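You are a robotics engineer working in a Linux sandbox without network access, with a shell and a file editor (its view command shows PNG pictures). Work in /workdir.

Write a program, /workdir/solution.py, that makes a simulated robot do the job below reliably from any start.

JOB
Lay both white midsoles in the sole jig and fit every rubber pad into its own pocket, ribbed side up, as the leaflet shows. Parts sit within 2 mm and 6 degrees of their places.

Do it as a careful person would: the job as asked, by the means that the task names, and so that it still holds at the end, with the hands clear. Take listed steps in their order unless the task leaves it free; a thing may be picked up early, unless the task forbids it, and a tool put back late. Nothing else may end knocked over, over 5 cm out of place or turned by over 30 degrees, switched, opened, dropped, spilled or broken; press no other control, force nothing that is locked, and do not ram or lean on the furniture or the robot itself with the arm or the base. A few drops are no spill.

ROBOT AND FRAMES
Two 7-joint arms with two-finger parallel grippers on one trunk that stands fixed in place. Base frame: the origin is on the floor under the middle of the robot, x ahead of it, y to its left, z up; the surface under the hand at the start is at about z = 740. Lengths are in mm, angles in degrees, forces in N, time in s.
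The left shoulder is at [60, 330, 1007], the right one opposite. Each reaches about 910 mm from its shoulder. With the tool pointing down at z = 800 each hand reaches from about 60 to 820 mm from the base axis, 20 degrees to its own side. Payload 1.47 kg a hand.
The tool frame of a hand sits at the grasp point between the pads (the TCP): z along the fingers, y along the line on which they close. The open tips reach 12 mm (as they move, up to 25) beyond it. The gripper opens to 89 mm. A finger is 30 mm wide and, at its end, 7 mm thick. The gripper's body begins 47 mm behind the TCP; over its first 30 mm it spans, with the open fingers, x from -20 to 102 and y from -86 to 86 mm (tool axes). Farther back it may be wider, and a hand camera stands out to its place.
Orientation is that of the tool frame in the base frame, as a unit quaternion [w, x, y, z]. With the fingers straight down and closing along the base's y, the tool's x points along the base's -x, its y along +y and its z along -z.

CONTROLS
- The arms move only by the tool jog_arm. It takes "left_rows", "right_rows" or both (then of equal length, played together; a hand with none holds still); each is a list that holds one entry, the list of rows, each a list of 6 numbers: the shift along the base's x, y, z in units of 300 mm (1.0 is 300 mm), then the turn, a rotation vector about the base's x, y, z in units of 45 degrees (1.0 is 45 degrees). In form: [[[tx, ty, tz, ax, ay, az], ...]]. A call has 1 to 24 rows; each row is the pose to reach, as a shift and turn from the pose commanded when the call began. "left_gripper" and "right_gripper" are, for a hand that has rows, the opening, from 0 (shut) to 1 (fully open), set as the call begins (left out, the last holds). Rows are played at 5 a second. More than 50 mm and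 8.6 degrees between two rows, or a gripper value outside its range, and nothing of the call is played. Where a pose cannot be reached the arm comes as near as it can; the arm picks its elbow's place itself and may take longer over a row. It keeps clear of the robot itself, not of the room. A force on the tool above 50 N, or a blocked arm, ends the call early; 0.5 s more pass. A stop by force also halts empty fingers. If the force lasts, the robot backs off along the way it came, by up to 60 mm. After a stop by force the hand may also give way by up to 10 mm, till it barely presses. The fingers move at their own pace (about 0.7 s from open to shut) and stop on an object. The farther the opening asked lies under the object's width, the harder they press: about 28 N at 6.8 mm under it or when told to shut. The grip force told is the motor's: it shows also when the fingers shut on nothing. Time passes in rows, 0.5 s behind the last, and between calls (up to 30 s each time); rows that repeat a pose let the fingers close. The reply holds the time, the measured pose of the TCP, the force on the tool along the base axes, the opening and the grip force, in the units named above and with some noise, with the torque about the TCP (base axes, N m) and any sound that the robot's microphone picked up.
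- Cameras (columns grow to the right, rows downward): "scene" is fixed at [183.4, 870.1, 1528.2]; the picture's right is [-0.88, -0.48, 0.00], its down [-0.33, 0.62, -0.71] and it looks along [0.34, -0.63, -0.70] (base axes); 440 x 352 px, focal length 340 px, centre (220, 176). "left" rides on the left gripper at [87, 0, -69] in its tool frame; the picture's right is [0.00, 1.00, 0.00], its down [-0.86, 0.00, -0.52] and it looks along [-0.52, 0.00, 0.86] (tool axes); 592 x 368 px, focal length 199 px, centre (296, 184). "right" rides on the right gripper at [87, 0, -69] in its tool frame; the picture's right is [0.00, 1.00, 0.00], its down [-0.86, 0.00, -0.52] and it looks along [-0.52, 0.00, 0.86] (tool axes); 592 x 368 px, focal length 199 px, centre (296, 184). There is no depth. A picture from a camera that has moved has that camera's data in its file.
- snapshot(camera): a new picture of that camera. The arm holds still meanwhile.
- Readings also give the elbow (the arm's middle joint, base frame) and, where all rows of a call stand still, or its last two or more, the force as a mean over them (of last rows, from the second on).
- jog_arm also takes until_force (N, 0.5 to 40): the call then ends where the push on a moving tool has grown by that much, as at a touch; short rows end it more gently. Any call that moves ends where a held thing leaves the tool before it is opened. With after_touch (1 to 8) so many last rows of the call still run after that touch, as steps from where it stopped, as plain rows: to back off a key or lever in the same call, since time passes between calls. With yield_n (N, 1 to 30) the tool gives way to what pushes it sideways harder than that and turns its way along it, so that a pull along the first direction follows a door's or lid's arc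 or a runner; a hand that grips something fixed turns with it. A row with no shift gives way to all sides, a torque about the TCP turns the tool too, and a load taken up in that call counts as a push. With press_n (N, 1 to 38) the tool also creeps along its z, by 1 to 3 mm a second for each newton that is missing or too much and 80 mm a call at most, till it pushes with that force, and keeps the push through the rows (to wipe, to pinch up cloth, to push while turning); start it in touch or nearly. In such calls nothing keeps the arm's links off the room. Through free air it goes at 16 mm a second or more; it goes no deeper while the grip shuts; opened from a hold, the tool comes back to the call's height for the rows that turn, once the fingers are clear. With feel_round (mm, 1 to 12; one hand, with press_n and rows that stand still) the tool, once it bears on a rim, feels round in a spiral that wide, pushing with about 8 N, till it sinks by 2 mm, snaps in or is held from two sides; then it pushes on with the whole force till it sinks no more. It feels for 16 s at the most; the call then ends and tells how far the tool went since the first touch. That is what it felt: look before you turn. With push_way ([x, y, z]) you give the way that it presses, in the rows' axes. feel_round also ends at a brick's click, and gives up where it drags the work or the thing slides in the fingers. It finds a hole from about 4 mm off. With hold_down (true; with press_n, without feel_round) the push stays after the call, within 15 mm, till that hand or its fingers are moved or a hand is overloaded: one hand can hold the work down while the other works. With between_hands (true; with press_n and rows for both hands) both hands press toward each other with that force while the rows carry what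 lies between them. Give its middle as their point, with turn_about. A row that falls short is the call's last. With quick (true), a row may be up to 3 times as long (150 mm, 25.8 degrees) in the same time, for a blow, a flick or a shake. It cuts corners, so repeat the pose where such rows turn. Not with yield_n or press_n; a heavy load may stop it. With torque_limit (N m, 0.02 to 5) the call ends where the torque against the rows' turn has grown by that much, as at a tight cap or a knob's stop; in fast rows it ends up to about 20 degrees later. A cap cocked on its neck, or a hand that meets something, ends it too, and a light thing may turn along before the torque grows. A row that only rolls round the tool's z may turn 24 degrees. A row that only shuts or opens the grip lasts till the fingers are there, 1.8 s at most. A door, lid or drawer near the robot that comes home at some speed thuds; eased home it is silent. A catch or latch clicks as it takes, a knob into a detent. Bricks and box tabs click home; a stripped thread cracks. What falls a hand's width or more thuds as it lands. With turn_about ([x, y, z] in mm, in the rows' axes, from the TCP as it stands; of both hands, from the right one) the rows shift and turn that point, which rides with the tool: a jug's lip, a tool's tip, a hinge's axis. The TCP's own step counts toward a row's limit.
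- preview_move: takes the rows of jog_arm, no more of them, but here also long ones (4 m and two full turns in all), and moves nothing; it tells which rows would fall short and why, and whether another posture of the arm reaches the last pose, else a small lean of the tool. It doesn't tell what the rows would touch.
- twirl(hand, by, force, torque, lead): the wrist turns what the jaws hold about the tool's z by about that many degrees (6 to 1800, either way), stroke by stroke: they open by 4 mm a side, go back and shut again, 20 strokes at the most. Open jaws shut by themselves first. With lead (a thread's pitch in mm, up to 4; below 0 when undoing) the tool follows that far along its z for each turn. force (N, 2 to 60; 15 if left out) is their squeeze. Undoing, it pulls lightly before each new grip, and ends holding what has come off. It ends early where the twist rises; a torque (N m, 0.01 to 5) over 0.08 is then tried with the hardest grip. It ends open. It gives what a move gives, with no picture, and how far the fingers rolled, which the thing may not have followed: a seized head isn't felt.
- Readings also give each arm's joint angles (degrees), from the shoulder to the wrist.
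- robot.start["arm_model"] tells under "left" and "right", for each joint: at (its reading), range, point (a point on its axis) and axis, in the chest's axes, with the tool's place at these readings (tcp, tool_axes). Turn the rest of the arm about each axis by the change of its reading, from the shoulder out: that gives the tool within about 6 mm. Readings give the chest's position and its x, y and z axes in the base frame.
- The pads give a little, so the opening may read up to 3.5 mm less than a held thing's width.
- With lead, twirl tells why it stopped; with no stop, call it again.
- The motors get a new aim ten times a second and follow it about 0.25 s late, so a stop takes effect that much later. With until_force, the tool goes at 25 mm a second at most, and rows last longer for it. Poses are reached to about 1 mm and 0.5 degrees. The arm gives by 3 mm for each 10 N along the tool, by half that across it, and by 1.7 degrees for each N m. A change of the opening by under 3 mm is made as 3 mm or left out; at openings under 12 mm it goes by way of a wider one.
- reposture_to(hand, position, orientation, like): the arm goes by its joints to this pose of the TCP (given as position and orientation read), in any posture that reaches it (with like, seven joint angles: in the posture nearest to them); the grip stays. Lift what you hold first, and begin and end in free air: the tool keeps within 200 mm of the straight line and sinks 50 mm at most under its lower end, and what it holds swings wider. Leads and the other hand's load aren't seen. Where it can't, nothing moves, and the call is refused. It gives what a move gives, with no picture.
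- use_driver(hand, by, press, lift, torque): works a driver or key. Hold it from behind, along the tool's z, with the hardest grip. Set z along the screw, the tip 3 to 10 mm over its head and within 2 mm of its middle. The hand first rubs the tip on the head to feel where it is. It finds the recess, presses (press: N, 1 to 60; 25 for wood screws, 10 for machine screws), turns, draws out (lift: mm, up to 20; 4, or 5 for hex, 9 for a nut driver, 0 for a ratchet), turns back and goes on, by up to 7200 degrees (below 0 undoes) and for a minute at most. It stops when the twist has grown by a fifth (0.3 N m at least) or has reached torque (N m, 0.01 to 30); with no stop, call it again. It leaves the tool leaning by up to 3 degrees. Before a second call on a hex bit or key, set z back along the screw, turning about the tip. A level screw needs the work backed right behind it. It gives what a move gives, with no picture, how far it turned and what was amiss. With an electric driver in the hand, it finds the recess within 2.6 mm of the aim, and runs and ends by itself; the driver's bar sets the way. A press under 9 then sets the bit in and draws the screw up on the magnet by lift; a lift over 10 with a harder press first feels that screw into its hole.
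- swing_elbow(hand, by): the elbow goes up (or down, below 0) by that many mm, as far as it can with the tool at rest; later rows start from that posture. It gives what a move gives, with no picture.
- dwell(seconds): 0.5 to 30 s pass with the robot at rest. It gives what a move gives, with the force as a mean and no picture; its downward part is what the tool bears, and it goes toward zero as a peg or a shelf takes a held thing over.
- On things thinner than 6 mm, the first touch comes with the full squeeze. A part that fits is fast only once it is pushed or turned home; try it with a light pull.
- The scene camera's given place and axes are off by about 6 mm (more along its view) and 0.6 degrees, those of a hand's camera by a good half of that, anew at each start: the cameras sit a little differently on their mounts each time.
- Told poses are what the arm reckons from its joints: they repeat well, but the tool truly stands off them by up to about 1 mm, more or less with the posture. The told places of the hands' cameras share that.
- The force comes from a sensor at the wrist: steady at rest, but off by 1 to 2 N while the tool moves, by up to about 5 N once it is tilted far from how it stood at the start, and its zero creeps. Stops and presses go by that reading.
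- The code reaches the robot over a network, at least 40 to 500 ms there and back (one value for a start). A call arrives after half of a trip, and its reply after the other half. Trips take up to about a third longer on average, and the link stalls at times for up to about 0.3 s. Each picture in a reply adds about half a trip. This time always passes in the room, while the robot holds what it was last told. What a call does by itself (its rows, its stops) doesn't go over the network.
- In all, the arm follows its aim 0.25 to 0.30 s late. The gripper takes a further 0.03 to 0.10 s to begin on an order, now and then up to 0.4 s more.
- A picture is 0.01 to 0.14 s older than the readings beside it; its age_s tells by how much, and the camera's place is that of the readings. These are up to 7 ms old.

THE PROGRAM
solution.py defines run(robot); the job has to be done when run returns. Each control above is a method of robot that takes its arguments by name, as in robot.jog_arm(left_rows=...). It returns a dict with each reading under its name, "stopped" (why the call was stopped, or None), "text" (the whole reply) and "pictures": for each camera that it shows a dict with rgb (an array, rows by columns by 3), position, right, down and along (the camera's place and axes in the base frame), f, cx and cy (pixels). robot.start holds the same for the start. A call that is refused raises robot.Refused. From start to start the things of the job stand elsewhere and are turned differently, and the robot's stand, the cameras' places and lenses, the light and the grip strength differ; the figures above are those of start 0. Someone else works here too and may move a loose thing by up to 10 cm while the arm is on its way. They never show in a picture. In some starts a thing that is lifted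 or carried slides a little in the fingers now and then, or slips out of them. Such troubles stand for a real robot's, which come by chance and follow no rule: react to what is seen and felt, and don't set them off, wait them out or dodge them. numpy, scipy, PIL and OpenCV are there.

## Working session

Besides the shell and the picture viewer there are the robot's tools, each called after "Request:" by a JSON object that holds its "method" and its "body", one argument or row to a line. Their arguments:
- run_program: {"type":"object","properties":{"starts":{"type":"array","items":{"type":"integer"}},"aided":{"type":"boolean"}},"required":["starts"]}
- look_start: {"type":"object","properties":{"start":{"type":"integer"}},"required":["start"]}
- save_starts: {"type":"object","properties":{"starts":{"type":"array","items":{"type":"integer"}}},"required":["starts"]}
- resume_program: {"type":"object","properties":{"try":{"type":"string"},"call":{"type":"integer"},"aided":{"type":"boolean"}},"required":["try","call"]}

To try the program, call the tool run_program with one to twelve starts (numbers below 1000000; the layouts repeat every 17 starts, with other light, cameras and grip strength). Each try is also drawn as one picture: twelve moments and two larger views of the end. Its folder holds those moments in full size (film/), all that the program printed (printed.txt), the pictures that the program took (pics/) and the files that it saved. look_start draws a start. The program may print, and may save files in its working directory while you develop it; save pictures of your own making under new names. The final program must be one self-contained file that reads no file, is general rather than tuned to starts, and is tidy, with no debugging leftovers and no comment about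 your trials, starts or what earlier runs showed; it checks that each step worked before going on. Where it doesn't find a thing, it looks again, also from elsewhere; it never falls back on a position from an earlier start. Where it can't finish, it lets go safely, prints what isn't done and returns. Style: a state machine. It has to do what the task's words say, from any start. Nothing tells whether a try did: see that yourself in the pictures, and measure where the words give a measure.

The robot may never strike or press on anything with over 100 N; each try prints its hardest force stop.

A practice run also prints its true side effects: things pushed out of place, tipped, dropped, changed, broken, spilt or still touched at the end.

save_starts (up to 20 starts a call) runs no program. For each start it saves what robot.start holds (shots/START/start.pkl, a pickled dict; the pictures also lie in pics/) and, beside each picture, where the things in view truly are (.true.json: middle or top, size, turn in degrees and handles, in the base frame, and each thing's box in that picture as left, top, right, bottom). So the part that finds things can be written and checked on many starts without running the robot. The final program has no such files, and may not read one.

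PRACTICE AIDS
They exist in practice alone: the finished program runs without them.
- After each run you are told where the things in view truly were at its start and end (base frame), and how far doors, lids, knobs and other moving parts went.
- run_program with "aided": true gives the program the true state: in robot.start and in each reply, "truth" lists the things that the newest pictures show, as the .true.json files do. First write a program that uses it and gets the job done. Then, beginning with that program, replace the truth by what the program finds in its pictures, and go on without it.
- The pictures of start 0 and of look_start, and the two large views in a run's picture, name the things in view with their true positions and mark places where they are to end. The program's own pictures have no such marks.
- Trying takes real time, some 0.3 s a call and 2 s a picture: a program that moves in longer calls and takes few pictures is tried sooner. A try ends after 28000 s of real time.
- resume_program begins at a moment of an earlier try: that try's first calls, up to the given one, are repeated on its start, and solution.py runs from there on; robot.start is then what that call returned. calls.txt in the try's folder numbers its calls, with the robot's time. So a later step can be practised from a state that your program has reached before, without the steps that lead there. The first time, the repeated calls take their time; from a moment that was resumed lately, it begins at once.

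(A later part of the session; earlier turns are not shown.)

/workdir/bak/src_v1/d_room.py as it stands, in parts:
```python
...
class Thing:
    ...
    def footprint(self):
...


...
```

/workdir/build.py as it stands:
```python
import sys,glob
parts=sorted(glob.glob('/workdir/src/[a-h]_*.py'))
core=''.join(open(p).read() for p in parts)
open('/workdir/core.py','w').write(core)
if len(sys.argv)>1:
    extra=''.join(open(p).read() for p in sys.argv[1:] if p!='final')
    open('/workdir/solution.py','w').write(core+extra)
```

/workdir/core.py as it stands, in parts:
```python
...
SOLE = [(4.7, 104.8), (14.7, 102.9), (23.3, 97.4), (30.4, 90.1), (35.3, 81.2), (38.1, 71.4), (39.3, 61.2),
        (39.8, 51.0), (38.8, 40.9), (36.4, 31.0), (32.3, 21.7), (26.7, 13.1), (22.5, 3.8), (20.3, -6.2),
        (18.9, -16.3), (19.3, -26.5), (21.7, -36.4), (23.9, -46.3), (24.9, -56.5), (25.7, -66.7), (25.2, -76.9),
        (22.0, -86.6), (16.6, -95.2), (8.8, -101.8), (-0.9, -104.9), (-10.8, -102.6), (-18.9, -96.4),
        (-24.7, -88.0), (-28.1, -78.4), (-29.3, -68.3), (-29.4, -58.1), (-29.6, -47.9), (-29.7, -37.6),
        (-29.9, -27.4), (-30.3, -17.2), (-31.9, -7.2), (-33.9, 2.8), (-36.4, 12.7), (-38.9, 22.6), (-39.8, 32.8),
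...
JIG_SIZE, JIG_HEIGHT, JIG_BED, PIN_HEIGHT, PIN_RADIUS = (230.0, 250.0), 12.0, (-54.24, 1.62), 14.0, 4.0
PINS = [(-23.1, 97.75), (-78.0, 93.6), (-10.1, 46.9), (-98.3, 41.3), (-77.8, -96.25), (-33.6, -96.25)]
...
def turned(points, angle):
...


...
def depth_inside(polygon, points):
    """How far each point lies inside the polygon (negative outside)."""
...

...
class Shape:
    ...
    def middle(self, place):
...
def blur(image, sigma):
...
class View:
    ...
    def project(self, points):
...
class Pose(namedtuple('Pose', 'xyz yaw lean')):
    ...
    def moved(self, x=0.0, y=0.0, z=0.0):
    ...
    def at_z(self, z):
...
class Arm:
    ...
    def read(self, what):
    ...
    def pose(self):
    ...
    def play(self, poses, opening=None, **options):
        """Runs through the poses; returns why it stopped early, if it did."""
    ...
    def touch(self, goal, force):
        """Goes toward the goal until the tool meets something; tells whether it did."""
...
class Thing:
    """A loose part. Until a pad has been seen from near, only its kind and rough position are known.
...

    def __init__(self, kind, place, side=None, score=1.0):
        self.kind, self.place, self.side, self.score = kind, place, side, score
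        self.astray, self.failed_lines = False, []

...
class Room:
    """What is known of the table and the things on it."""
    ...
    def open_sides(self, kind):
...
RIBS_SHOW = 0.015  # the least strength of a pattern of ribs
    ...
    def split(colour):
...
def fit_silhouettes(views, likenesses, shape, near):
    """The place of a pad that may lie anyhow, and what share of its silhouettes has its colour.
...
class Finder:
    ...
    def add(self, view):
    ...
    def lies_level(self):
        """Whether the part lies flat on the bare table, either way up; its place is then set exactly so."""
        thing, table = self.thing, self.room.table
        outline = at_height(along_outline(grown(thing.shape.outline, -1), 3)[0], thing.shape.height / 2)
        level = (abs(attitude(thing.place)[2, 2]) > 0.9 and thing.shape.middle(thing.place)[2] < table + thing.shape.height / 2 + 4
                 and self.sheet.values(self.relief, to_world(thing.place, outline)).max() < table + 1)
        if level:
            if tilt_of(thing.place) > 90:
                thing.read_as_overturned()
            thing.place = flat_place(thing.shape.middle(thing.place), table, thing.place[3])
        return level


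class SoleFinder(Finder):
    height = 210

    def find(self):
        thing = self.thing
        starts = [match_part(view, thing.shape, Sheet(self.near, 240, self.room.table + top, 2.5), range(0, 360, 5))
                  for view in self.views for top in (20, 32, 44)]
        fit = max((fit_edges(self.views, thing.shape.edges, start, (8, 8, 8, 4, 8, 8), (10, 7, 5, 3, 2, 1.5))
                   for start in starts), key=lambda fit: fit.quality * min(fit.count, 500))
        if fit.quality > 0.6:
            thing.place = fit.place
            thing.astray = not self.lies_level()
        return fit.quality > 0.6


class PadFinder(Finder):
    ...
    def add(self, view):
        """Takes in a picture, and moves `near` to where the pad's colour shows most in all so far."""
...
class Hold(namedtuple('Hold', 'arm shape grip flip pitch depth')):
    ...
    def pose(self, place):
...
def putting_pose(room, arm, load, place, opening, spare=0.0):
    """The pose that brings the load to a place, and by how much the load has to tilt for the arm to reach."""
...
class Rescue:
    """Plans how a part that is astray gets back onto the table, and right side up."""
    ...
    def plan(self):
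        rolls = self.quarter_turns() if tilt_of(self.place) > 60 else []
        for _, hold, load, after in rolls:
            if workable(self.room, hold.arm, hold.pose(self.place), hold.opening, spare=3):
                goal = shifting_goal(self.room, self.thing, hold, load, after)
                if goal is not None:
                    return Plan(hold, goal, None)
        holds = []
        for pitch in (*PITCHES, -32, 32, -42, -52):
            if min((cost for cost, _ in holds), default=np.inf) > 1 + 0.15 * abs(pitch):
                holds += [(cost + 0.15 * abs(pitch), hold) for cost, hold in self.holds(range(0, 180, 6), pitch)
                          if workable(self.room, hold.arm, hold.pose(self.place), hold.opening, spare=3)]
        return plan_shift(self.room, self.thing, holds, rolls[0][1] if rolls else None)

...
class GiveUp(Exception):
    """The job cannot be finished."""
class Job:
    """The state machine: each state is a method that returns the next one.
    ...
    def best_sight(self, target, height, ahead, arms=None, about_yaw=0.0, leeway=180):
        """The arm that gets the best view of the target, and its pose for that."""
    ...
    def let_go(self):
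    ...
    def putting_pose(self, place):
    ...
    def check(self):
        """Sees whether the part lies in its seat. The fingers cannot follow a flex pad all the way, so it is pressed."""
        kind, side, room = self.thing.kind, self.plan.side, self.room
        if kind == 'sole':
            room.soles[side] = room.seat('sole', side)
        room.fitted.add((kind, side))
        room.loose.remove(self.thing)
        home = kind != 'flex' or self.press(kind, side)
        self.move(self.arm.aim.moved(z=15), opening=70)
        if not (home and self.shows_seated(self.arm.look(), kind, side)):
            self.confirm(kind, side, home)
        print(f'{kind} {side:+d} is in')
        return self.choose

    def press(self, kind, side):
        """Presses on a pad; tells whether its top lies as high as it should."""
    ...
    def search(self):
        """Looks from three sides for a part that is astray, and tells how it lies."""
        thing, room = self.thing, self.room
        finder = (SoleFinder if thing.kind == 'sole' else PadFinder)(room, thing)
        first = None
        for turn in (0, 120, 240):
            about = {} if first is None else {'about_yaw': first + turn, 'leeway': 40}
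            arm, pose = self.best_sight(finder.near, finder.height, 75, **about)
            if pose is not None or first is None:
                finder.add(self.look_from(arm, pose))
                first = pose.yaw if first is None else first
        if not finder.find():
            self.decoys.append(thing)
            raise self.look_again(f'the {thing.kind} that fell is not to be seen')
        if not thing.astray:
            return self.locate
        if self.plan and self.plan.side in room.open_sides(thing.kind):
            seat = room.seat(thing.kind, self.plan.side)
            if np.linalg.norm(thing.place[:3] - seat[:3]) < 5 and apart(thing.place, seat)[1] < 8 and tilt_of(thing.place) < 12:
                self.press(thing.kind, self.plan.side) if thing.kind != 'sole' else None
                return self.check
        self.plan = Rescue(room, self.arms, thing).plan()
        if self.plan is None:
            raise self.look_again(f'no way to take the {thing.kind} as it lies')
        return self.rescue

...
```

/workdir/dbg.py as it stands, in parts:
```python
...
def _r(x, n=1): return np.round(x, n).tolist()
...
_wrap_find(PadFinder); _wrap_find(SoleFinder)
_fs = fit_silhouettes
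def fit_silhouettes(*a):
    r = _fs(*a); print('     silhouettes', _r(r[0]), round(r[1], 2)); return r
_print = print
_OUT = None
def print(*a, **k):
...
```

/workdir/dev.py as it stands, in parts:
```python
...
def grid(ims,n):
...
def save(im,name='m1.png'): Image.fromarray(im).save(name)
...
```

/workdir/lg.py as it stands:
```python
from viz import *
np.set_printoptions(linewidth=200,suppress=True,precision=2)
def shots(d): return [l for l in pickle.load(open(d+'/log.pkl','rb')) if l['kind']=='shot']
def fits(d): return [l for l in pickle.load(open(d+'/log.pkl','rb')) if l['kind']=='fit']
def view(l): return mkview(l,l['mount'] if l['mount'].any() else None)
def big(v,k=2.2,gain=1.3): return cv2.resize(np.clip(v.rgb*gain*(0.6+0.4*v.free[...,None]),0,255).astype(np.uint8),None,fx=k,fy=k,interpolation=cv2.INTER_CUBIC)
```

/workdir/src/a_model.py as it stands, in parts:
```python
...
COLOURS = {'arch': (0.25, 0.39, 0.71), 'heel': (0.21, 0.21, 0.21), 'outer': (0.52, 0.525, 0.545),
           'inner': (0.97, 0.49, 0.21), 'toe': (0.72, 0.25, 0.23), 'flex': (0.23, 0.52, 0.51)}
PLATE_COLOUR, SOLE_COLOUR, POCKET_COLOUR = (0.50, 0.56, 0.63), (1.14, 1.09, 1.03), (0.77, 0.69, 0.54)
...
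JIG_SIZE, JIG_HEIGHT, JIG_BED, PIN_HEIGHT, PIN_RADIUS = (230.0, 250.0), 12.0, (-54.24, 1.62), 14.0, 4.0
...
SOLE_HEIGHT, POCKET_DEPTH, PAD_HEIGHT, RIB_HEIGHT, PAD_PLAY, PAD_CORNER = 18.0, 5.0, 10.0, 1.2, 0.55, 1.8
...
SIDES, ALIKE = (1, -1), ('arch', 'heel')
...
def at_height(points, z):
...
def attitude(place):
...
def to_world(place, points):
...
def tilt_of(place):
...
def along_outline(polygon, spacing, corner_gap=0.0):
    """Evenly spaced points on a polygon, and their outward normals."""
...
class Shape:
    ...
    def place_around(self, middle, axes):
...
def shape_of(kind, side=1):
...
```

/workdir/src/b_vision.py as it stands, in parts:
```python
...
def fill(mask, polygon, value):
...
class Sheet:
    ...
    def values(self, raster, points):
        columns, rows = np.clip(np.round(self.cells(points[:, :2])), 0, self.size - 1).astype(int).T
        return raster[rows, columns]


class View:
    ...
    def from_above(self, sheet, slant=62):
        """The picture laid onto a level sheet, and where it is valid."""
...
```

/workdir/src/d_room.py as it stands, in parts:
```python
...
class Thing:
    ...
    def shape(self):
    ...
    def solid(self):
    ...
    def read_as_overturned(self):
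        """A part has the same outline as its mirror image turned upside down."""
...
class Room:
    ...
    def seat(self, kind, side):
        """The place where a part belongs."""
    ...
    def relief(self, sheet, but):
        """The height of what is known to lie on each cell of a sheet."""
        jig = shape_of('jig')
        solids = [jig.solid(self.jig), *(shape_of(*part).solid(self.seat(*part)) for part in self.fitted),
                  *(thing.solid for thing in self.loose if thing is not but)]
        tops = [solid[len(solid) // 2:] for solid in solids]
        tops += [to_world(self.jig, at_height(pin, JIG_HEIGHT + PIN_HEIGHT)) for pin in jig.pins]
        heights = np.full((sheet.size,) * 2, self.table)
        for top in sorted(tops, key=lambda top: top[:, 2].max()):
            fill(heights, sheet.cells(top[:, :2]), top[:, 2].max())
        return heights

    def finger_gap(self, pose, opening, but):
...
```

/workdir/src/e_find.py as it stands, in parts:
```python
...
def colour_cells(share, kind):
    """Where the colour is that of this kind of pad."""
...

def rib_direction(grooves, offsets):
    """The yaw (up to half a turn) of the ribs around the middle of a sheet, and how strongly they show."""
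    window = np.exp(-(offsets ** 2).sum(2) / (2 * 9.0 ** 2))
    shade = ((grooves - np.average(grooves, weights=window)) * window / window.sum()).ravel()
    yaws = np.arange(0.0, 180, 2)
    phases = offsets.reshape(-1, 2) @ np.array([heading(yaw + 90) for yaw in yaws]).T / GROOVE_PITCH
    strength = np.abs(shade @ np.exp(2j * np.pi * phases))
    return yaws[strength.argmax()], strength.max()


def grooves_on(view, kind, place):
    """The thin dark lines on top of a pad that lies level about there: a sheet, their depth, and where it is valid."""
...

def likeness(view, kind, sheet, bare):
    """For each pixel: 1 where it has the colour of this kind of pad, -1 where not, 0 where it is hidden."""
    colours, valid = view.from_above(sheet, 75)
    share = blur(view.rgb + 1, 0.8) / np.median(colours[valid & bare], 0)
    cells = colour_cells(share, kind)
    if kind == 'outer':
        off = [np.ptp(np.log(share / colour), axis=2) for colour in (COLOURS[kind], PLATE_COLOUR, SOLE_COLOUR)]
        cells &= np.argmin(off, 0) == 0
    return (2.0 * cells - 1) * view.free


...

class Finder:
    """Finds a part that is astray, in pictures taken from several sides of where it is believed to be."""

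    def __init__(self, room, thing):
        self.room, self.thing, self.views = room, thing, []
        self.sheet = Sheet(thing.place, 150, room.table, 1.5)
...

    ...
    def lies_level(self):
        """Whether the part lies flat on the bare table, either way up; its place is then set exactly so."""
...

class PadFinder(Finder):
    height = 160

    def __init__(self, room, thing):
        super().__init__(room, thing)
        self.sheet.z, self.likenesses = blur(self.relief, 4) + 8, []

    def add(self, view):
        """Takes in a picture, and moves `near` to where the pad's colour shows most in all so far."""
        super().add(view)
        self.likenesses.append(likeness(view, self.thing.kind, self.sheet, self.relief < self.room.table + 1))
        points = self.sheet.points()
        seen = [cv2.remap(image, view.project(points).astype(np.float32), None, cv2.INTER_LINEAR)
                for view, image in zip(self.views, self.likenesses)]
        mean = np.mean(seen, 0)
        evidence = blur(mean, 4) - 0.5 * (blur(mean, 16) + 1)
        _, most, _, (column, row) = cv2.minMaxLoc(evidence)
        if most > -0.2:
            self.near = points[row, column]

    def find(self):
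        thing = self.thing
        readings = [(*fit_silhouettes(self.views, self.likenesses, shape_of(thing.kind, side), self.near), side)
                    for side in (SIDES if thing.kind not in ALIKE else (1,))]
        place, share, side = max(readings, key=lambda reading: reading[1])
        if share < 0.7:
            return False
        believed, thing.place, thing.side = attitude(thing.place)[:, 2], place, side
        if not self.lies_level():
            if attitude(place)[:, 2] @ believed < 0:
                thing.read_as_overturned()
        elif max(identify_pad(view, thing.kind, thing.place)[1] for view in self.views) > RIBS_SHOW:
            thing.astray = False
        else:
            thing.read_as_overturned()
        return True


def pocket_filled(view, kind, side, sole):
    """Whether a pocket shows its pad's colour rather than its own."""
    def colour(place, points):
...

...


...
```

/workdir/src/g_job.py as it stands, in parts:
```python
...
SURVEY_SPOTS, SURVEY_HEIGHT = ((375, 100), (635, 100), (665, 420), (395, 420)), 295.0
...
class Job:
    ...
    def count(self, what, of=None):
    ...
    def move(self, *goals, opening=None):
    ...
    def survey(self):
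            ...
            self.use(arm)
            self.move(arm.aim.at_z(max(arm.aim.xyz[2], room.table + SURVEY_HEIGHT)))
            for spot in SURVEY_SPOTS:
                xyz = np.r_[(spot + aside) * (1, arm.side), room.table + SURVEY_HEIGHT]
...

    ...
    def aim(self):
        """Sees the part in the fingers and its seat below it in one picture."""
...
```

```bash
cd /workdir && cat > srch.py <<'EOF'
from lg import *
import core
def episodes(d):
    L=shots(d); out=[]; cur=[]
    for l in L:
        if l['state']=='search' and (not cur or (l['call']-cur[-1]['call']<=7 and len(cur)<3)): cur.append(l)
        else:
            if cur: out.append(cur)
            cur=[l] if l['state']=='search' else []
    if cur: out.append(cur)
    return out
def setup(ep):
    l=ep[0]; room=Room(); room.table=l['table']; room.jig=l['jig']; room.middle=l['jig']; room.soles=l['soles']; room.fitted=l['fitted']; room.leaflet=l['leaflet']
    for k,s,p,me in l['loose']:
        t=Thing(k,p.copy(),s); room.loose.append(t)
        if me: thing=t; t.astray=True
    room.lookalikes=[Thing(k,p) for k,p in l['lookalikes']]
    f=(SoleFinder if thing.kind=='sole' else PadFinder)(room,thing)
    for l in ep: f.add(view(l))
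    ts=[x for l in ep for x in l['truth'] or [] if thing.kind in x['name'] and 'jig' not in x['name'] and 'lift' not in x['name']]
    tr=min(ts,key=lambda x:np.linalg.norm(np.array(x['centre'])-f.near))
    return f,tr
def crop(v,img,c,half=45,k=3):
    c=np.round(v.project(np.array(c,float))).astype(int); M=np.array([[k,0,-(c[0]-half)*k],[0,k,-(c[1]-half)*k]],float)
    return cv2.warpAffine(img,M,(2*half*k,2*half*k),flags=cv2.INTER_LINEAR),M
EOF
cat > t25.py <<'EOF'
from srch import *
import sys
ims=[]
for a in sys.argv[1:]:
    d,c=a.split(':'); ep=[e for e in episodes('runs/'+d) if e[-1]['call']>=int(c)][0]
    f,tr=setup(ep); print(a,tr['centre'],tr['tilt'],tr['yaw'],tr.get('size'))
    for v,lk in zip(f.views,f.likenesses):
        ims.append(crop(v,np.clip(v.rgb*1.4,0,255).astype(np.uint8),tr['centre'],k=2)[0])
        ims.append(crop(v,np.dstack([np.clip(lk*100+120,0,255).astype(np.uint8)]*3),tr['centre'],k=2)[0])
dev.save(dev.grid(ims,6))
EOF
python t25.py 016_start3:446 016_start3:576 016_start4:1248 016_start4:1162 016_start3:205 016_start3:324 | cut -c1-150; grep -n "^found" runs/016_start4/full.txt | cut -c1-150 | head -30
```

```text
016_start3:446 [641.0, -19.0, 745.0] 0 -70.0 [33.0, 35.0, 10.0]
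016_start3:576 [612.0, -17.0, 745.0] 180 -87.0 [55.0, 31.0, 10.0]
016_start4:1248 [661.0, 141.0, 745.0] 0 -78.0 [68.0, 32.0, 10.0]
016_start4:1162 [576.0, 22.0, 780.0] 0 -118.0 [68.0, 32.0, 10.0]
016_start3:205 [522.0, 232.0, 775.0] 0 -76.0 [43.0, 46.0, 10.0]
016_start3:324 [621.0, 87.0, 772.0] 12 -92.0 [31.0, 34.0, 10.0]
29:found sole True astray True at [593.0, -95.0, 761.0] tilt 0 in 7s; truth ([-1.0, 1.0, 0.0], 0)
49:found sole True astray True at [593.0, 14.0, 761.0] tilt 0 in 6s; truth ([-1.0, -0.0, -0.0], 0)
68:found arch True astray True at [596.0, 95.0, 754.0] tilt 88 in 0s; truth ([-1.0, -0.0, -1.0], 90)
80:found arch True astray True at [596.0, 142.0, 758.0] tilt 92 in 1s; truth ([1.0, -0.0, -5.0], 90)
89:found arch True astray True at [622.0, 145.0, 754.0] tilt 91 in 0s; truth ([0.0, -0.0, -1.0], 90)
101:found arch True astray True at [603.0, 182.0, 745.0] tilt 180 in 1s; truth ([-1.0, 0.0, -0.0], 180)
113:found arch True astray True at [602.0, 180.0, 745.0] tilt 180 in 1s; truth ([-1.0, -0.0, -0.0], 180)
125:found arch True astray True at [620.0, 219.0, 769.0] tilt 113 in 0s; truth ([1.0, -5.0, -7.0], 90)
138:found arch True astray False at [640.0, 174.0, 745.0] tilt 0 in 1s; truth ([-0.0, -1.0, -0.0], 0)
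153:found arch True astray True at [607.0, 110.0, 747.0] tilt 26 in 1s; truth ([-0.0, -1.0, -2.0], 0)
164:found arch True astray False at [600.0, 141.0, 745.0] tilt 0 in 1s; truth ([-1.0, -1.0, -0.0], 0)
218:found heel True astray True at [558.0, -169.0, 751.0] tilt 19 in 1s; truth ([-0.0, 0.0, 2.0], 18)
229:found heel True astray False at [561.0, -221.0, 745.0] tilt 0 in 1s; truth ([-0.0, 1.0, -0.0], 0)
243:found heel True astray False at [561.0, -221.0, 745.0] tilt 0 in 1s; truth ([-1.0, 1.0, -0.0], 0)
332:found outer True astray True at [622.0, -114.0, 772.0] tilt 26 in 1s; truth ([0.0, 0.0, -2.0], 0)
341:found outer True astray True at [621.0, -114.0, 771.0] tilt 25 in 1s; truth ([-0.0, -0.0, -1.0], 0)
350:found outer True astray True at [622.0, -113.0, 772.0] tilt 29 in 1s; truth ([-0.0, -1.0, -2.0], 0)
359:found outer True astray True at [622.0, -114.0, 770.0] tilt 28 in 1s; truth ([-0.0, 1.0, 0.0], 0)
368:found outer True astray True at [622.0, -114.0, 770.0] tilt 29 in 1s; truth ([-0.0, 1.0, -0.0], 0)
377:found outer True astray True at [622.0, -114.0, 770.0] tilt 29 in 1s; truth ([-0.0, 1.0, 0.0], 0)
386:found outer True astray True at [623.0, -114.0, 771.0] tilt 32 in 1s; truth ([-0.0, 0.0, -1.0], 0)
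397:found outer True astray False at [622.0, -203.0, 745.0] tilt 0 in 1s; truth ([-0.0, 2.0, -0.0], 0)
433:found inner True astray True at [604.0, -161.0, 753.0] tilt 50 in 1s; truth ([-1.0, -1.0, 0.0], 48)
445:found inner True astray True at [601.0, -217.0, 745.0] tilt 29 in 1s; truth ([-1.0, 0.0, -0.0], 0)
457:found inner True astray False at [601.0, -218.0, 745.0] tilt 0 in 2s; truth ([-1.0, 0.0, -0.0], 0)
472:found inner True astray True at [622.0, -76.0, 775.0] tilt 5 in 1s; truth ([-1.0, 1.0, 0.0], 0)
483:found inner True astray True at [620.0, -220.0, 746.0] tilt 27 in 1s; truth ([0.0, 0.0, -1.0], 0)
495:found inner True astray True at [618.0, -219.0, 745.0] tilt 28 in 1s; truth ([0.0, 1.0, 0.0], 0)
507:found inner True astray True at [611.0, -221.0, 747.0] tilt 31 in 1s; truth ([-1.0, -1.0, -2.0], 0)
519:found inner True astray False at [601.0, -218.0, 745.0] tilt 0 in 2s; truth ([-0.0, -0.0, -0.0], 0)
```

View /workdir/m1.png

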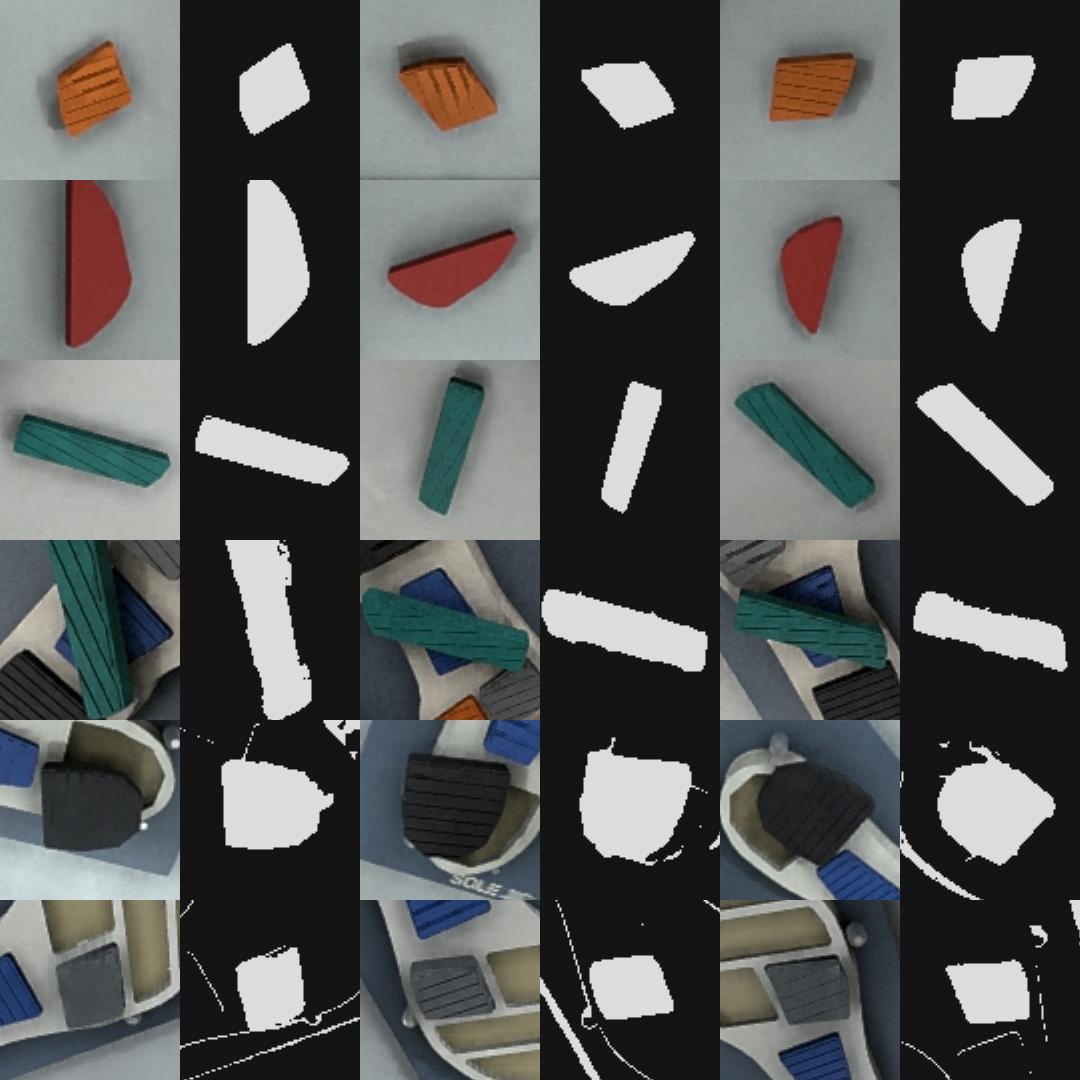

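```bash
cd /workdir && sed -n 5,62p runs/016_start4/full.txt | cut -c1-170; grep -n -A12 "^\[576 " runs/016_start3/full.txt | cut -c1-200 | head -30; python - <<'EOF'
from lg import *
l=shots('runs/016_start3')[-1]; r=l['reply']; print(l['hand'],r['left_position'],r['left_joint angles'],r['right_position'])
EOF
```

```text
[23 t=34] calibrate 
      swing_elbow
     touch [574.0, -40.2, 776.9] f [-0.2, 0.0, 0.6] w 0.0 
[35 t=65] calibrate 
      swing_elbow
      swing_elbow
     touch [574.4, -39.6, 776.7] f [-0.6, 0.2, 0.7] w 0.0 
[49 t=95] calibrate 
[49 t=95] take_stock 
[49 t=95] choose table 740.34 jig [591.0, -39.6, 740.3, 270.6] leaflet [761.5, -11.0, 740.3, -97.5] [('sole', 1.0, [594.0, 196.0]), ('sole', 1.0, [591.0, -224.0]), ('arch
[49 t=95] locate 
[51 t=110] gauge_bed 
     fit fit_beds q 0.99 n 371 mis 0.04 d [-0.4, -1.0, 0.0, -0.5, -0.0, -0.0]
[55 t=121] approach sole -1 at [590.2, -223.5, 740.3, 266.2, 0.0, 0.0] right line 0 w 54.1 flip 0 pitch 0 depth 12.0 -> -1 [593.2, -93.8, 752.3, 270.6, 0.0, 0.0]
     fit approach q 0.99 n 535 mis 0.03 d [-0.2, -0.8, -0.0, -0.4, 0.0, -0.0]
[57 t=124] grip 
     touch [573.3, -228.5, 760.3] f [-0.1, 0.0, 0.8] w 65.5 
     truth midsole off [0.1, 0.2, -0.3] tilt 0 z [740.0, 758.0]
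     fit fit_held q 0.87 n 474 mis 0.14 d [0.3, 0.0, -0.0, 0.1, -0.0, -0.0]
[62 t=131] carry 
carry: the right hand stopped on its way (INJECTED)
[65 t=136] recover 
[67 t=139] choose 
[67 t=139] search 
found sole True astray True at [593.0, -95.0, 761.0] tilt 0 in 7s; truth ([-1.0, 1.0, 0.0], 0)
[74 t=152] check 
     truth midsole off [-0.8, 0.5, 0.1] tilt 0 z [752.0, 770.0]
     fit refit_sole q 0.99 n 574 mis 0.04 d [0.1, 0.5, 0.0, -0.4, 0.0, 0.0]
sole -1 is in
[76 t=160] choose 
[76 t=160] locate 
[78 t=164] gauge_bed 
     fit fit_beds q 1.0 n 171 mis 0.02 d [1.1, 1.6, -0.0, 0.5, 0.0, -0.0]
[82 t=175] approach sole 1 at [595.0, 196.7, 740.3, 261.5, 0.0, 0.0] left line 0 w 54.1 flip 0 pitch 0 depth 12.0 -> 1 [592.1, 13.6, 752.3, 270.1, 0.0, 0.0]
     fit approach q 0.98 n 550 mis 0.04 d [-0.5, 1.0, -0.0, 0.5, 0.0, -0.0]
[84 t=178] grip 
     touch [578.5, 206.3, 760.1] f [-0.3, 0.2, 0.5] w 66.0 
     truth midsole off [-0.5, -0.7, -0.3] tilt 0 z [740.0, 758.0]
     fit fit_held q 0.87 n 461 mis 0.15 d [0.1, 0.3, -0.0, -0.4, 0.0, -0.0]
[89 t=185] carry 
carry: the left hand stopped on its way (INJECTED)
[92 t=190] recover 
[94 t=193] choose 
[94 t=193] search 
found sole True astray True at [593.0, 14.0, 761.0] tilt 0 in 6s; truth ([-1.0, -0.0, -0.0], 0)
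[101 t=206] check 
     truth midsole off [-0.6, -0.3, -0.1] tilt 0 z [752.0, 770.0]
     fit refit_sole q 1.0 n 573 mis 0.02 d [0.0, -0.9, -0.0, 0.4, 0.0, 0.0]
sole +1 is in
[103 t=214] choose 
[103 t=214] locate 
[105 t=217] approach arch 1 at [680.1, 314.7, 740.3, -134.8, 0.0, 0.0] left line 90 w 43.8 flip 180 pitch 0 depth 4.5 -> 1 [573.6, 19.8, 765.3, 271.1, 0.0, 0.0]
     fit approach q 1.0 n 171 mis 0.01 d [-0.9, -0.6, -0.0, -0.1, -0.0, -0.0]
[107 t=221] grip 
     touch [679.6, 314.1, 762.0] f [-0.1, 0.7, 0.3] w 55.9 
     truth arch plate off [0.7, -1.1, -0.3] tilt 1 z [740.0, 751.0]
     fit fit_held q 1.0 n 104 mis 0.05 d [0.5, 0.5, 0.0, 0.0, 0.0, 0.0]
[112 t=228] carry 
432:[576 t=1094] locate 
433-locate: no toe where one was expected
434-[578 t=1098] recover 
435-[579 t=1099] choose 
436-[579 t=1099] survey 
437-survey: the left hand stopped on its way (not there)
438-[580 t=1100] recover 
439-[581 t=1102] choose table 739.66 jig [590.4, 159.8, 739.7, 269.7] leaflet [758.5, 172.5, 739.7, -86.5] [('toe', 3.5, [612.0, -18.0]), ('toe', 1.5, [615.0, 602.0]), ('flex', 3.7, [710.0, -130.0]), 
440-[581 t=1102] survey 
441-survey: the left hand stopped on its way (not there)
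442-[582 t=1102] recover 
443-[583 t=1104] choose table 739.66 jig [590.4, 159.8, 739.7, 269.7] leaflet [758.5, 172.5, 739.7, -86.5] [('toe', 3.5, [612.0, -18.0]), ('toe', 1.5, [615.0, 602.0]), ('flex', 3.7, [710.0, -130.0]), 
444-[583 t=1104] survey 
left [642.2, -75.7, 809.9] [43.3, 63.7, -19.9, 46.7, 18.8, 71.7, 145.7] [479.5, -470.3, 949.5]
```

```bash
cd /workdir && cat > t26.py <<'EOF'
from srch import *
import sys,glob
E=[]
for d in sys.argv[1:]:
    for ep in episodes('runs/'+d):
        if ep[0]['thing'][0]!='sole': E.append((d,ep))
print(len(E))
orig=core.likeness
def variant(sig,thr):
    def lk(view,kind,sheet,bare):
        m=(orig(view,kind,sheet,bare)>0).astype(np.float32)
        return np.clip((blur(m,sig)-thr)*6,-1,1).astype(float)*view.free
    return lk
for name,fn in (('orig',orig),('.3',variant(1.2,.3)),('.2',variant(1.2,.2)),('.12',variant(1.2,.12))):
    core.likeness=fn; res={}
    for d,ep in E[::2]:
        f,tr=setup(ep); k=f.thing.kind
        pl,sh=max((fit_silhouettes(f.views,f.likenesses,shape_of(k,s),f.near) for s in (SIDES if k not in ALIKE else (1,))),key=lambda r:r[1])
        t=tilt_of(pl); t=min(t,180-t); tt=min(tr['tilt'],180-tr['tilt'])
        res.setdefault(k,[]).append(round(abs(t-tt)))
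    print(name,res,flush=True)
EOF
python t26.py 016_start3 016_start4 | cut -c1-400
```

```text
72
orig {'arch': [8, 2, 1, 16, 16, 22], 'heel': [5, 7, 6], 'inner': [4, 19, 34, 8, 2, 23, 27, 31], 'outer': [26, 29, 29, 32], 'toe': [33, 0, 31, 25, 3, 22], 'flex': [29, 17, 66, 48, 40, 43, 46, 52, 50]}
.3 {'arch': [7, 4, 1, 26, 13, 19], 'heel': [2, 4, 4], 'inner': [4, 19, 38, 5, 3, 22, 21, 18], 'outer': [26, 26, 27, 26], 'toe': [33, 2, 30, 7, 1, 4], 'flex': [10, 19, 53, 24, 38, 22, 20, 13, 23]}
.2 {'arch': [6, 5, 3, 25, 13, 6], 'heel': [3, 5, 3], 'inner': [2, 12, 36, 2, 5, 17, 16, 15], 'outer': [30, 23, 30, 23], 'toe': [3, 3, 30, 7, 2, 2], 'flex': [3, 16, 48, 13, 17, 9, 19, 19, 20]}
.12 {'arch': [6, 7, 4, 25, 14, 3], 'heel': [3, 6, 4], 'inner': [3, 12, 7, 1, 6, 5, 4, 9], 'outer': [16, 22, 31, 21], 'toe': [2, 3, 30, 7, 6, 5], 'flex': [6, 15, 41, 3, 15, 3, 18, 40, 24]}
```

```bash
cd /workdir && python - <<'EOF'
def sub(path, old, new, n=1):
    s=open(path).read(); assert s.count(old)==n, (path, old, s.count(old)); open(path,'w').write(s.replace(old,new))
def between(path,a,b,new):
    s=open(path).read(); i=s.index(a); j=s.index(b,i); open(path,'w').write(s[:i]+new+s[j:])
sub('src/g_job.py',"            self.move(arm.aim.at_z(max(arm.aim.xyz[2], room.table + SURVEY_HEIGHT)))\n            for spot","            for spot")
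D='src/d_room.py'
sub(D,'''        solids = [jig.solid(self.jig), *(shape_of(*part).solid(self.seat(*part)) for part in self.fitted),
                  *(thing.solid for thing in self.loose if thing is not but)]
        tops = [solid[len(solid) // 2:] for solid in solids]
        tops += [to_world(self.jig, at_height(pin, JIG_HEIGHT + PIN_HEIGHT)) for pin in jig.pins]
        heights = np.full((sheet.size,) * 2, self.table)
        for top in sorted(tops, key=lambda top: top[:, 2].max()):
            fill(heights, sheet.cells(top[:, :2]), top[:, 2].max())
        return heights
''','''        tops = [(self.jig, jig.outline, JIG_HEIGHT), *((self.jig, pin, JIG_HEIGHT + PIN_HEIGHT) for pin in jig.pins)]
        for side, place in self.soles.items():
            sole = shape_of('sole', side)
            tops.append((place, sole.outline, SOLE_HEIGHT))
            tops += [(place, pocket, SOLE_HEIGHT - POCKET_DEPTH + PAD_HEIGHT * ((kind, side) in self.fitted))
                     for kind, pocket in sole.pockets.items()]
        tops = [to_world(place, at_height(outline, z)) for place, outline, z in tops]
        tops += [np.split(thing.solid, 2)[1] for thing in self.loose if thing is not but]
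        heights = np.full((sheet.size,) * 2, self.table)
        for top in tops:
            fill(heights, sheet.cells(top[:, :2]), top[:, 2].max())
        return heights
''')
sub('src/b_vision.py',"columns, rows = np.clip(np.round(self.cells(points[:, :2])), 0, self.size - 1).astype(int).T\n        return raster[rows, columns]","cells = np.clip(np.round(self.cells(points[..., :2])), 0, self.size - 1).astype(int)\n        return raster[cells[..., 1], cells[..., 0]]")
E='src/e_find.py'
s=open(E).read(); i=s.index('def likeness('); j=s.index('class Finder:'); s=s[:i]+s[j:]
i=s.index('class PadFinder('); j=s.index('def pocket_filled(')
s=s[:i]+'''class PadFinder(Finder):
    height = 150

    def __init__(self, room, thing):
        super().__init__(room, thing)
        self.sheet.z, self.likenesses = blur(self.relief, 4) + 8, []
        self.floor = cv2.erode(self.relief, np.ones((3, 3))) - 0.5

    def add(self, view):
        """Takes in a picture, and moves `near` to where a patch of the pad's colour shows best in all so far."""
        super().add(view)
        self.likenesses.append(self.likeness(view))
        points = self.sheet.points()
        mean = np.mean([cv2.remap(image, view.project(points).astype(np.float32), None, cv2.INTER_LINEAR)
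                        for view, image in zip(self.views, self.likenesses)], 0)
        _, most, _, (column, row) = cv2.minMaxLoc(blur(mean, 4) - 0.5 * (blur(mean, 16) + 1))
        if most > -0.2:
            self.near = points[row, column]

    def likeness(self, view):
        """For each pixel: 1 where it has the pad's colour, -1 where not, 0 where it is hidden."""
        kind, (colours, valid) = self.thing.kind, view.from_above(self.sheet, 75)
        share = blur(view.rgb + 1, 0.8) / np.median(colours[valid & (self.relief < self.room.table + 1)], 0)
        cells = colour_cells(share, kind)
        if kind == 'outer':
            off = [np.ptp(np.log(share / colour), axis=2) for colour in (COLOURS[kind], PLATE_COLOUR, SOLE_COLOUR)]
            cells &= np.argmin(off, 0) == 0
        cells = cv2.morphologyEx(cells.astype(np.float32), cv2.MORPH_OPEN, np.ones((3, 3)))
        return np.clip(6 * (blur(cells, 1.2) - THR), -1, 1) * view.free

    def rate(self, shape, sums, middles, axes):
        """For many poses at once: the likeness summed over the silhouettes, less a fine for sinking into things,
        and the area of the silhouettes. `sums` are the likenesses summed along the rows."""
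        rim, normals = along_outline(shape.outline, 3)
        around, up = middles[:, None] + rim @ axes[:, :, :2].transpose(0, 2, 1), axes[:, None, :, 2] * shape.height
        inside = area = 0
        for view, total in zip(self.views, sums):
            eyes = np.einsum('nj,njk->nk', view.eye - middles, axes)
            facing = eyes[:, :2] @ normals.T > (rim * normals).sum(1)
            levels = np.where(facing == (eyes[:, 2:] > 0), -0.5, 0.45)
            columns, rows = np.moveaxis(view.project(around + levels[..., None] * up), 2, 0)
            steps = (np.roll(rows, -1, 1) - np.roll(rows, 1, 1)) / 2
            steps *= np.sign((columns * steps).sum(1, keepdims=True))
            area += (columns * steps).sum(1)
            inside += (map_coordinates(total, (rows, columns - 0.5), order=1, mode='nearest') * steps).sum(1)
        skin = np.hstack([around - up / 2, around + up / 2, (around + middles[:, None] - up)[:, ::2] / 2])
        sunk = np.clip(self.sheet.values(self.floor, skin) - skin[..., 2], 0, 5).mean(1)
        return inside - FINE * sunk * area, area

    def fit(self, shape):
        """The pad's place, and what share of its silhouettes has its colour.

        Many random poses are tried, and the best of them are improved by ever smaller random steps.
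        """
        random, first, kept, brood = np.random.default_rng(0), 4000, 24, 30
        sums = [np.cumsum(image, 1, float) for image in self.likenesses]
        sums = [total - total[:, [int(np.clip(view.project(self.near)[0], 0, total.shape[1] - 1))]]
                for view, total in zip(self.views, sums)]
        tilts = random.normal(size=(first, 3)) * (1, 1, 0) * random.choice((0.1, 0.4, 1.0), (first, 1))
        yaws = random.uniform(0, 2 * np.pi, (first, 1)) * (0, 0, 1)
        axes = (Rotation.from_rotvec(tilts) * Rotation.from_rotvec(yaws)).as_matrix()
        middles = self.near + random.normal(size=(first, 3)) * (4, 4, 6)
        best = np.argsort(-self.rate(shape, sums, middles, axes)[0])[:kept]
        for step in np.geomspace(3, 0.3, 30):
            noise = random.normal(size=(kept * brood, 6)) * step
            noise[::brood] = 0
            middles = np.repeat(middles[best], brood, 0) + noise[:, :3]
            axes = Rotation.from_rotvec(4 * noise[:, 3:], degrees=True).as_matrix() @ np.repeat(axes[best], brood, 0)
            score, area = self.rate(shape, sums, middles, axes)
            best = score.reshape(kept, brood).argmax(1) + brood * np.arange(kept)
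        top = score.argmax()
        return shape.place_around(middles[top], axes[top]), (1 + score[top] / area[top]) / 2, score[top]

    def ribs(self):
        """How strongly ribs show on the upper face of the pad, which lies level."""
        thing, strengths = self.thing, []
        for view in self.views:
            sheet, grooves, _ = grooves_on(view, thing.kind, thing.place)
            face = np.zeros(grooves.shape, np.uint8)
            fill(face, sheet.cells(thing.shape.footprint(thing.place)), 1)
            face = cv2.erode(face, np.ones((9, 9)))
            strengths.append(rib_direction(grooves, sheet.points()[..., :2] - thing.place[:2], face)[1])
        return max(strengths)

    def find(self):
        thing = self.thing
        place, share, _, side = max(((*self.fit(shape_of(thing.kind, side)), side) for side in SIDES), key=lambda fit: fit[2])
        if share < 0.7:
            return False
        believed, thing.place, thing.side = attitude(thing.place)[:, 2], place, 1 if thing.kind in ALIKE else side
        if not self.lies_level():
            if attitude(place)[:, 2] @ believed < 0:
                thing.read_as_overturned()
        elif self.ribs() > 0.005:
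            thing.astray = False
        else:
            thing.read_as_overturned()
        return True


THR, FINE = 0.2, 0.5


'''+s[j:]
open(E,'w').write(s)
sub(E,'''def rib_direction(grooves, offsets):''','''def rib_direction(grooves, offsets, where=1):''')
sub(E,"window = np.exp(-(offsets ** 2).sum(2) / (2 * 9.0 ** 2))","window = where * np.exp(-(offsets ** 2).sum(2) / (2 * 9.0 ** 2))")
between('dbg.py',"_fs = fit_silhouettes","_print = print","")
EOF
python build.py; cat > t26.py <<'EOF'
from srch import *
import sys,glob
E=[]
for d in sys.argv[2:]:
    for ep in episodes('runs/'+d):
        if ep[0]['thing'][0]!='sole': E.append((d,ep))
for thr,fine in eval(sys.argv[1]):
    core.THR,core.FINE=thr,fine; res={}; ribs={0:[],180:[]}; shares=[]
    for d,ep in E[::2]+[e for e in E[1::2] if e[1][0]['thing'][0] in('toe','arch')]:
        f,tr=setup(ep); k=f.thing.kind
        pl,sh,_,s=max(((*f.fit(shape_of(k,s)),s) for s in (SIDES if k not in ALIKE else (1,))),key=lambda r:r[2])
        t=tilt_of(pl); t=min(t,180-t); tt=min(tr['tilt'],180-tr['tilt'])
        res.setdefault(k,[]).append(f'{tt:.0f}:{t:.0f}'); shares.append(sh)
        f.thing.place,f.thing.side=pl,s
        if f.lies_level() and tr['tilt'] in ribs: ribs[tr['tilt']].append(round(f.ribs()*1000,1))
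    print(thr,fine,*[k+' '+' '.join(x) for k,x in res.items()],sep=' | ',flush=True); print('  ribs',{k:[float(a) for a in sorted(x)[:8]] for k,x in ribs.items()},'share',np.sort(shares)[:6])
EOF
(python t26.py "[(.2,.5),(.35,.5)]" 016_start3 016_start4 > a.txt 2>&1 &  python t26.py "[(.2,1.5),(.12,.5)]" 016_start3 016_start4 > b.txt 2>&1; wait); cat a.txt b.txt | cut -c1-420
```

```text
0.2 | 0.5 | arch 0:1 90:85 90:88 0:5 0:1 0:1 0:4 90:88 0:5 90:68 0:1 | heel 0:2 0:0 0:0 | inner 0:2 0:18 0:1 0:1 48:41 0:1 0:3 0:5 | outer 0:4 0:6 0:5 0:8 | toe 0:2 90:88 0:8 0:5 90:88 0:1 0:6 0:7 90:86 0:3 0:14 90:82 0:1 | flex 0:2 5:21 0:4 0:14 0:13 0:7 0:1 0:16 0:18
  ribs {0: [25.5, 29.6, 32.4, 33.9, 35.1, 39.0, 39.4, 42.5], 180: [0.7, 0.9, 1.4, 1.7, 1.8, 1.9, 1.9, 2.0]} share [0.78 0.82 0.83 0.83 0.87 0.88]
0.35 | 0.5 | arch 0:2 90:88 90:88 0:4 0:2 0:2 0:3 90:90 0:3 90:64 0:0 | heel 0:3 0:1 0:0 | inner 0:4 0:11 0:1 0:1 48:42 0:1 0:1 0:2 | outer 0:3 0:16 0:22 0:0 | toe 0:2 90:88 0:29 0:5 90:90 0:1 0:11 0:6 90:88 0:7 0:18 90:89 0:0 | flex 0:2 5:23 0:5 0:22 0:9 0:5 0:2 0:12 0:11
  ribs {0: [25.3, 29.7, 32.8, 33.8, 35.3, 39.2, 39.7, 42.4], 180: [0.7, 1.0, 1.4, 1.7, 1.8, 1.9, 2.1, 2.5]} share [0.75 0.77 0.79 0.8  0.8  0.82]
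0.2 | 1.5 | arch 0:0 90:85 90:88 0:4 0:0 0:1 0:4 90:88 0:4 90:67 0:1 | heel 0:1 0:0 0:0 | inner 0:4 0:15 0:1 0:1 48:41 0:1 0:3 0:2 | outer 0:17 0:5 0:5 0:6 | toe 0:3 90:87 0:9 0:5 90:88 0:1 0:3 0:8 90:84 0:3 0:16 90:89 0:0 | flex 0:3 5:19 0:5 0:12 0:10 0:5 0:1 0:18 0:21
  ribs {0: [25.3, 29.6, 33.7, 33.9, 35.5, 39.0, 39.4, 42.2], 180: [0.7, 0.9, 1.4, 1.7, 1.8, 1.8, 2.0, 2.1]} share [0.78 0.82 0.82 0.84 0.86 0.88]
0.12 | 0.5 | arch 0:0 90:83 90:87 0:5 0:1 0:2 0:3 90:85 0:6 90:68 0:1 | heel 0:2 0:1 0:1 | inner 0:4 0:16 0:1 0:1 48:39 0:1 0:3 0:4 | outer 0:19 0:6 0:6 0:9 | toe 0:2 90:88 0:7 0:5 90:85 0:1 0:1 0:13 90:85 0:14 0:14 90:85 0:1 | flex 0:2 5:19 0:33 0:6 0:12 0:4 0:2 0:28 0:24
  ribs {0: [25.5, 29.4, 32.9, 33.9, 35.3, 39.0, 39.5, 42.4], 180: [0.7, 0.9, 1.3, 1.7, 1.8, 1.8, 1.9, 2.0]} share [0.82 0.87 0.87 0.87 0.9  0.92]
```

```bash
cd /workdir && python - <<'EOF'
def sub(path, old, new, n=1):
    s=open(path).read(); assert s.count(old)==n, (path, old, s.count(old)); open(path,'w').write(s.replace(old,new))
def between(path,a,b,new):
    s=open(path).read(); i=s.index(a); j=s.index(b,i); open(path,'w').write(s[:i]+new+s[j:])
E='src/e_find.py'; G='src/g_job.py'
sub(E,"THR, FINE = 0.2, 0.5\n\n\n","")
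sub(E,"blur(cells, 1.2) - THR","blur(cells, 1.2) - 0.2"); sub(E,"inside - FINE * sunk * area","inside - 0.7 * sunk * area")
sub(E,"abs(attitude(thing.place)[2, 2]) > 0.9","abs(attitude(thing.place)[2, 2]) > 0.75")
sub(E,'''    def ribs(self):
        """How strongly ribs show on the upper face of the pad, which lies level."""''','''    def right_side_up(self):
        """Whether ribs show on the upper face of the pad, which lies about level."""''')
sub(E,"        return max(strengths)\n","        return max(strengths) > RIBS_SHOW / 2\n")
sub(E,"elif self.ribs() > 0.005:","elif self.right_side_up():")
sub(E,'''    height = 210

''','''    height = 210

    def right_side_up(self):
        return tilt_of(self.thing.place) < 45

''')
sub(E,"max(((*self.fit(shape_of(thing.kind, side)), side) for side in SIDES), key=lambda fit: fit[2])","max(((*self.fit(shape_of(thing.kind, side)), side)\n                                     for side in ((1,) if thing.kind in ALIKE else SIDES)), key=lambda fit: fit[2])")
sub(E,"place, 1 if thing.kind in ALIKE else side","place, side")
sub('src/f_plan.py',"if tilt_of(self.place) > 60 else []","if tilt_of(self.place) > 55 else []")
between(G,"        if self.plan and self.plan.side in room.open_sides","        self.plan = Rescue(",'''        if self.plan and self.plan.side in room.open_sides(thing.kind) and tilt_of(thing.place) < 25:
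            off_seat = thing.shape.middle(thing.place) - thing.shape.middle(room.seat(thing.kind, self.plan.side))
            if np.linalg.norm(off_seat) < 4.5 and finder.right_side_up():
                return self.check
''')
sub(G,'''        """Sees whether the part lies in its seat. The fingers cannot follow a flex pad all the way, so it is pressed."""''','''        """Sees whether the part lies in its seat. A pad that the fingers did not take all the way is pressed home."""''')
sub(G,'''        home = kind != 'flex' or self.press(kind, side)
''','''        home = self.press(kind, side) if kind == 'flex' or (self.thing.astray and kind != 'sole') else True
''')
sub(G,"self.best_sight(finder.near, finder.height, 75, **about)","self.best_sight(finder.near, finder.height, 85, **about)")
EOF
python build.py; python - <<'EOF'
from core import *
from scipy.interpolate import splprep,splev
P=np.array(PINS)-JIG_BED; S=np.array(SOLE)
def d(x): return -depth_inside(turned(S,x[2])+x[:2],P)
print(d(np.zeros(3)).round(2))
r=least_squares(lambda x:d(x[:3])-x[3],np.r_[0.01,0.01,0.01,4.5],diff_step=None,x_scale=1,jac=lambda x:np.column_stack([((d((x+e)[:3])-(x+e)[3])-(d(x[:3])-x[3]))/.05 for e in np.eye(4)*.05]));print(r.x.round(2),r.fun.round(2))
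EOF
cat > play.py <<'EOF'


_ins = Job.insert
def _insert(self):
    thing, arm = self.thing, self.arm
    seat = self.room.seat(thing.kind, self.plan.side); pose = self.putting_pose(seat)
    self.move(pose.moved(z=17)); arm.touch(pose.moved(z=-4), 4)
    base = arm.pose.moved(z=1.2); self.move(base); self.move(base)
    print('seated', _r(base.xyz - pose.xyz, 2))
    for name, d in (('toe', (0, 1)), ('heel', (0, -1)), ('+x', (1, 0)), ('-x', (-1, 0))):
        v = turned(d, seat[3]); out = []
        for k in np.arange(0.4, 3.3, 0.4):
            arm.play([pose.at_z(base.xyz[2]).moved(*(v * k))] * 4)
            f = arm.read('wrist_force')[:2] @ v
            out.append((round(float((arm.pose.xyz - pose.xyz)[:2] @ v), 2), round(float(f), 1)))
            if abs(f) > 2.2: break
        print(name, out)
        self.move(pose.at_z(base.xyz[2]))
    self.let_go()
    raise GiveUp('done')
_insert.__name__ = 'insert'
Job.insert = _insert
EOF
python build.py dbg.py play.py
```

```text
[4.73 3.85 4.88 4.26 4.67 4.84]
[ 0.29 -0.37 -0.14  4.55] [ 0.12 -0.12 -0.11  0.1  -0.01  0.03]
```

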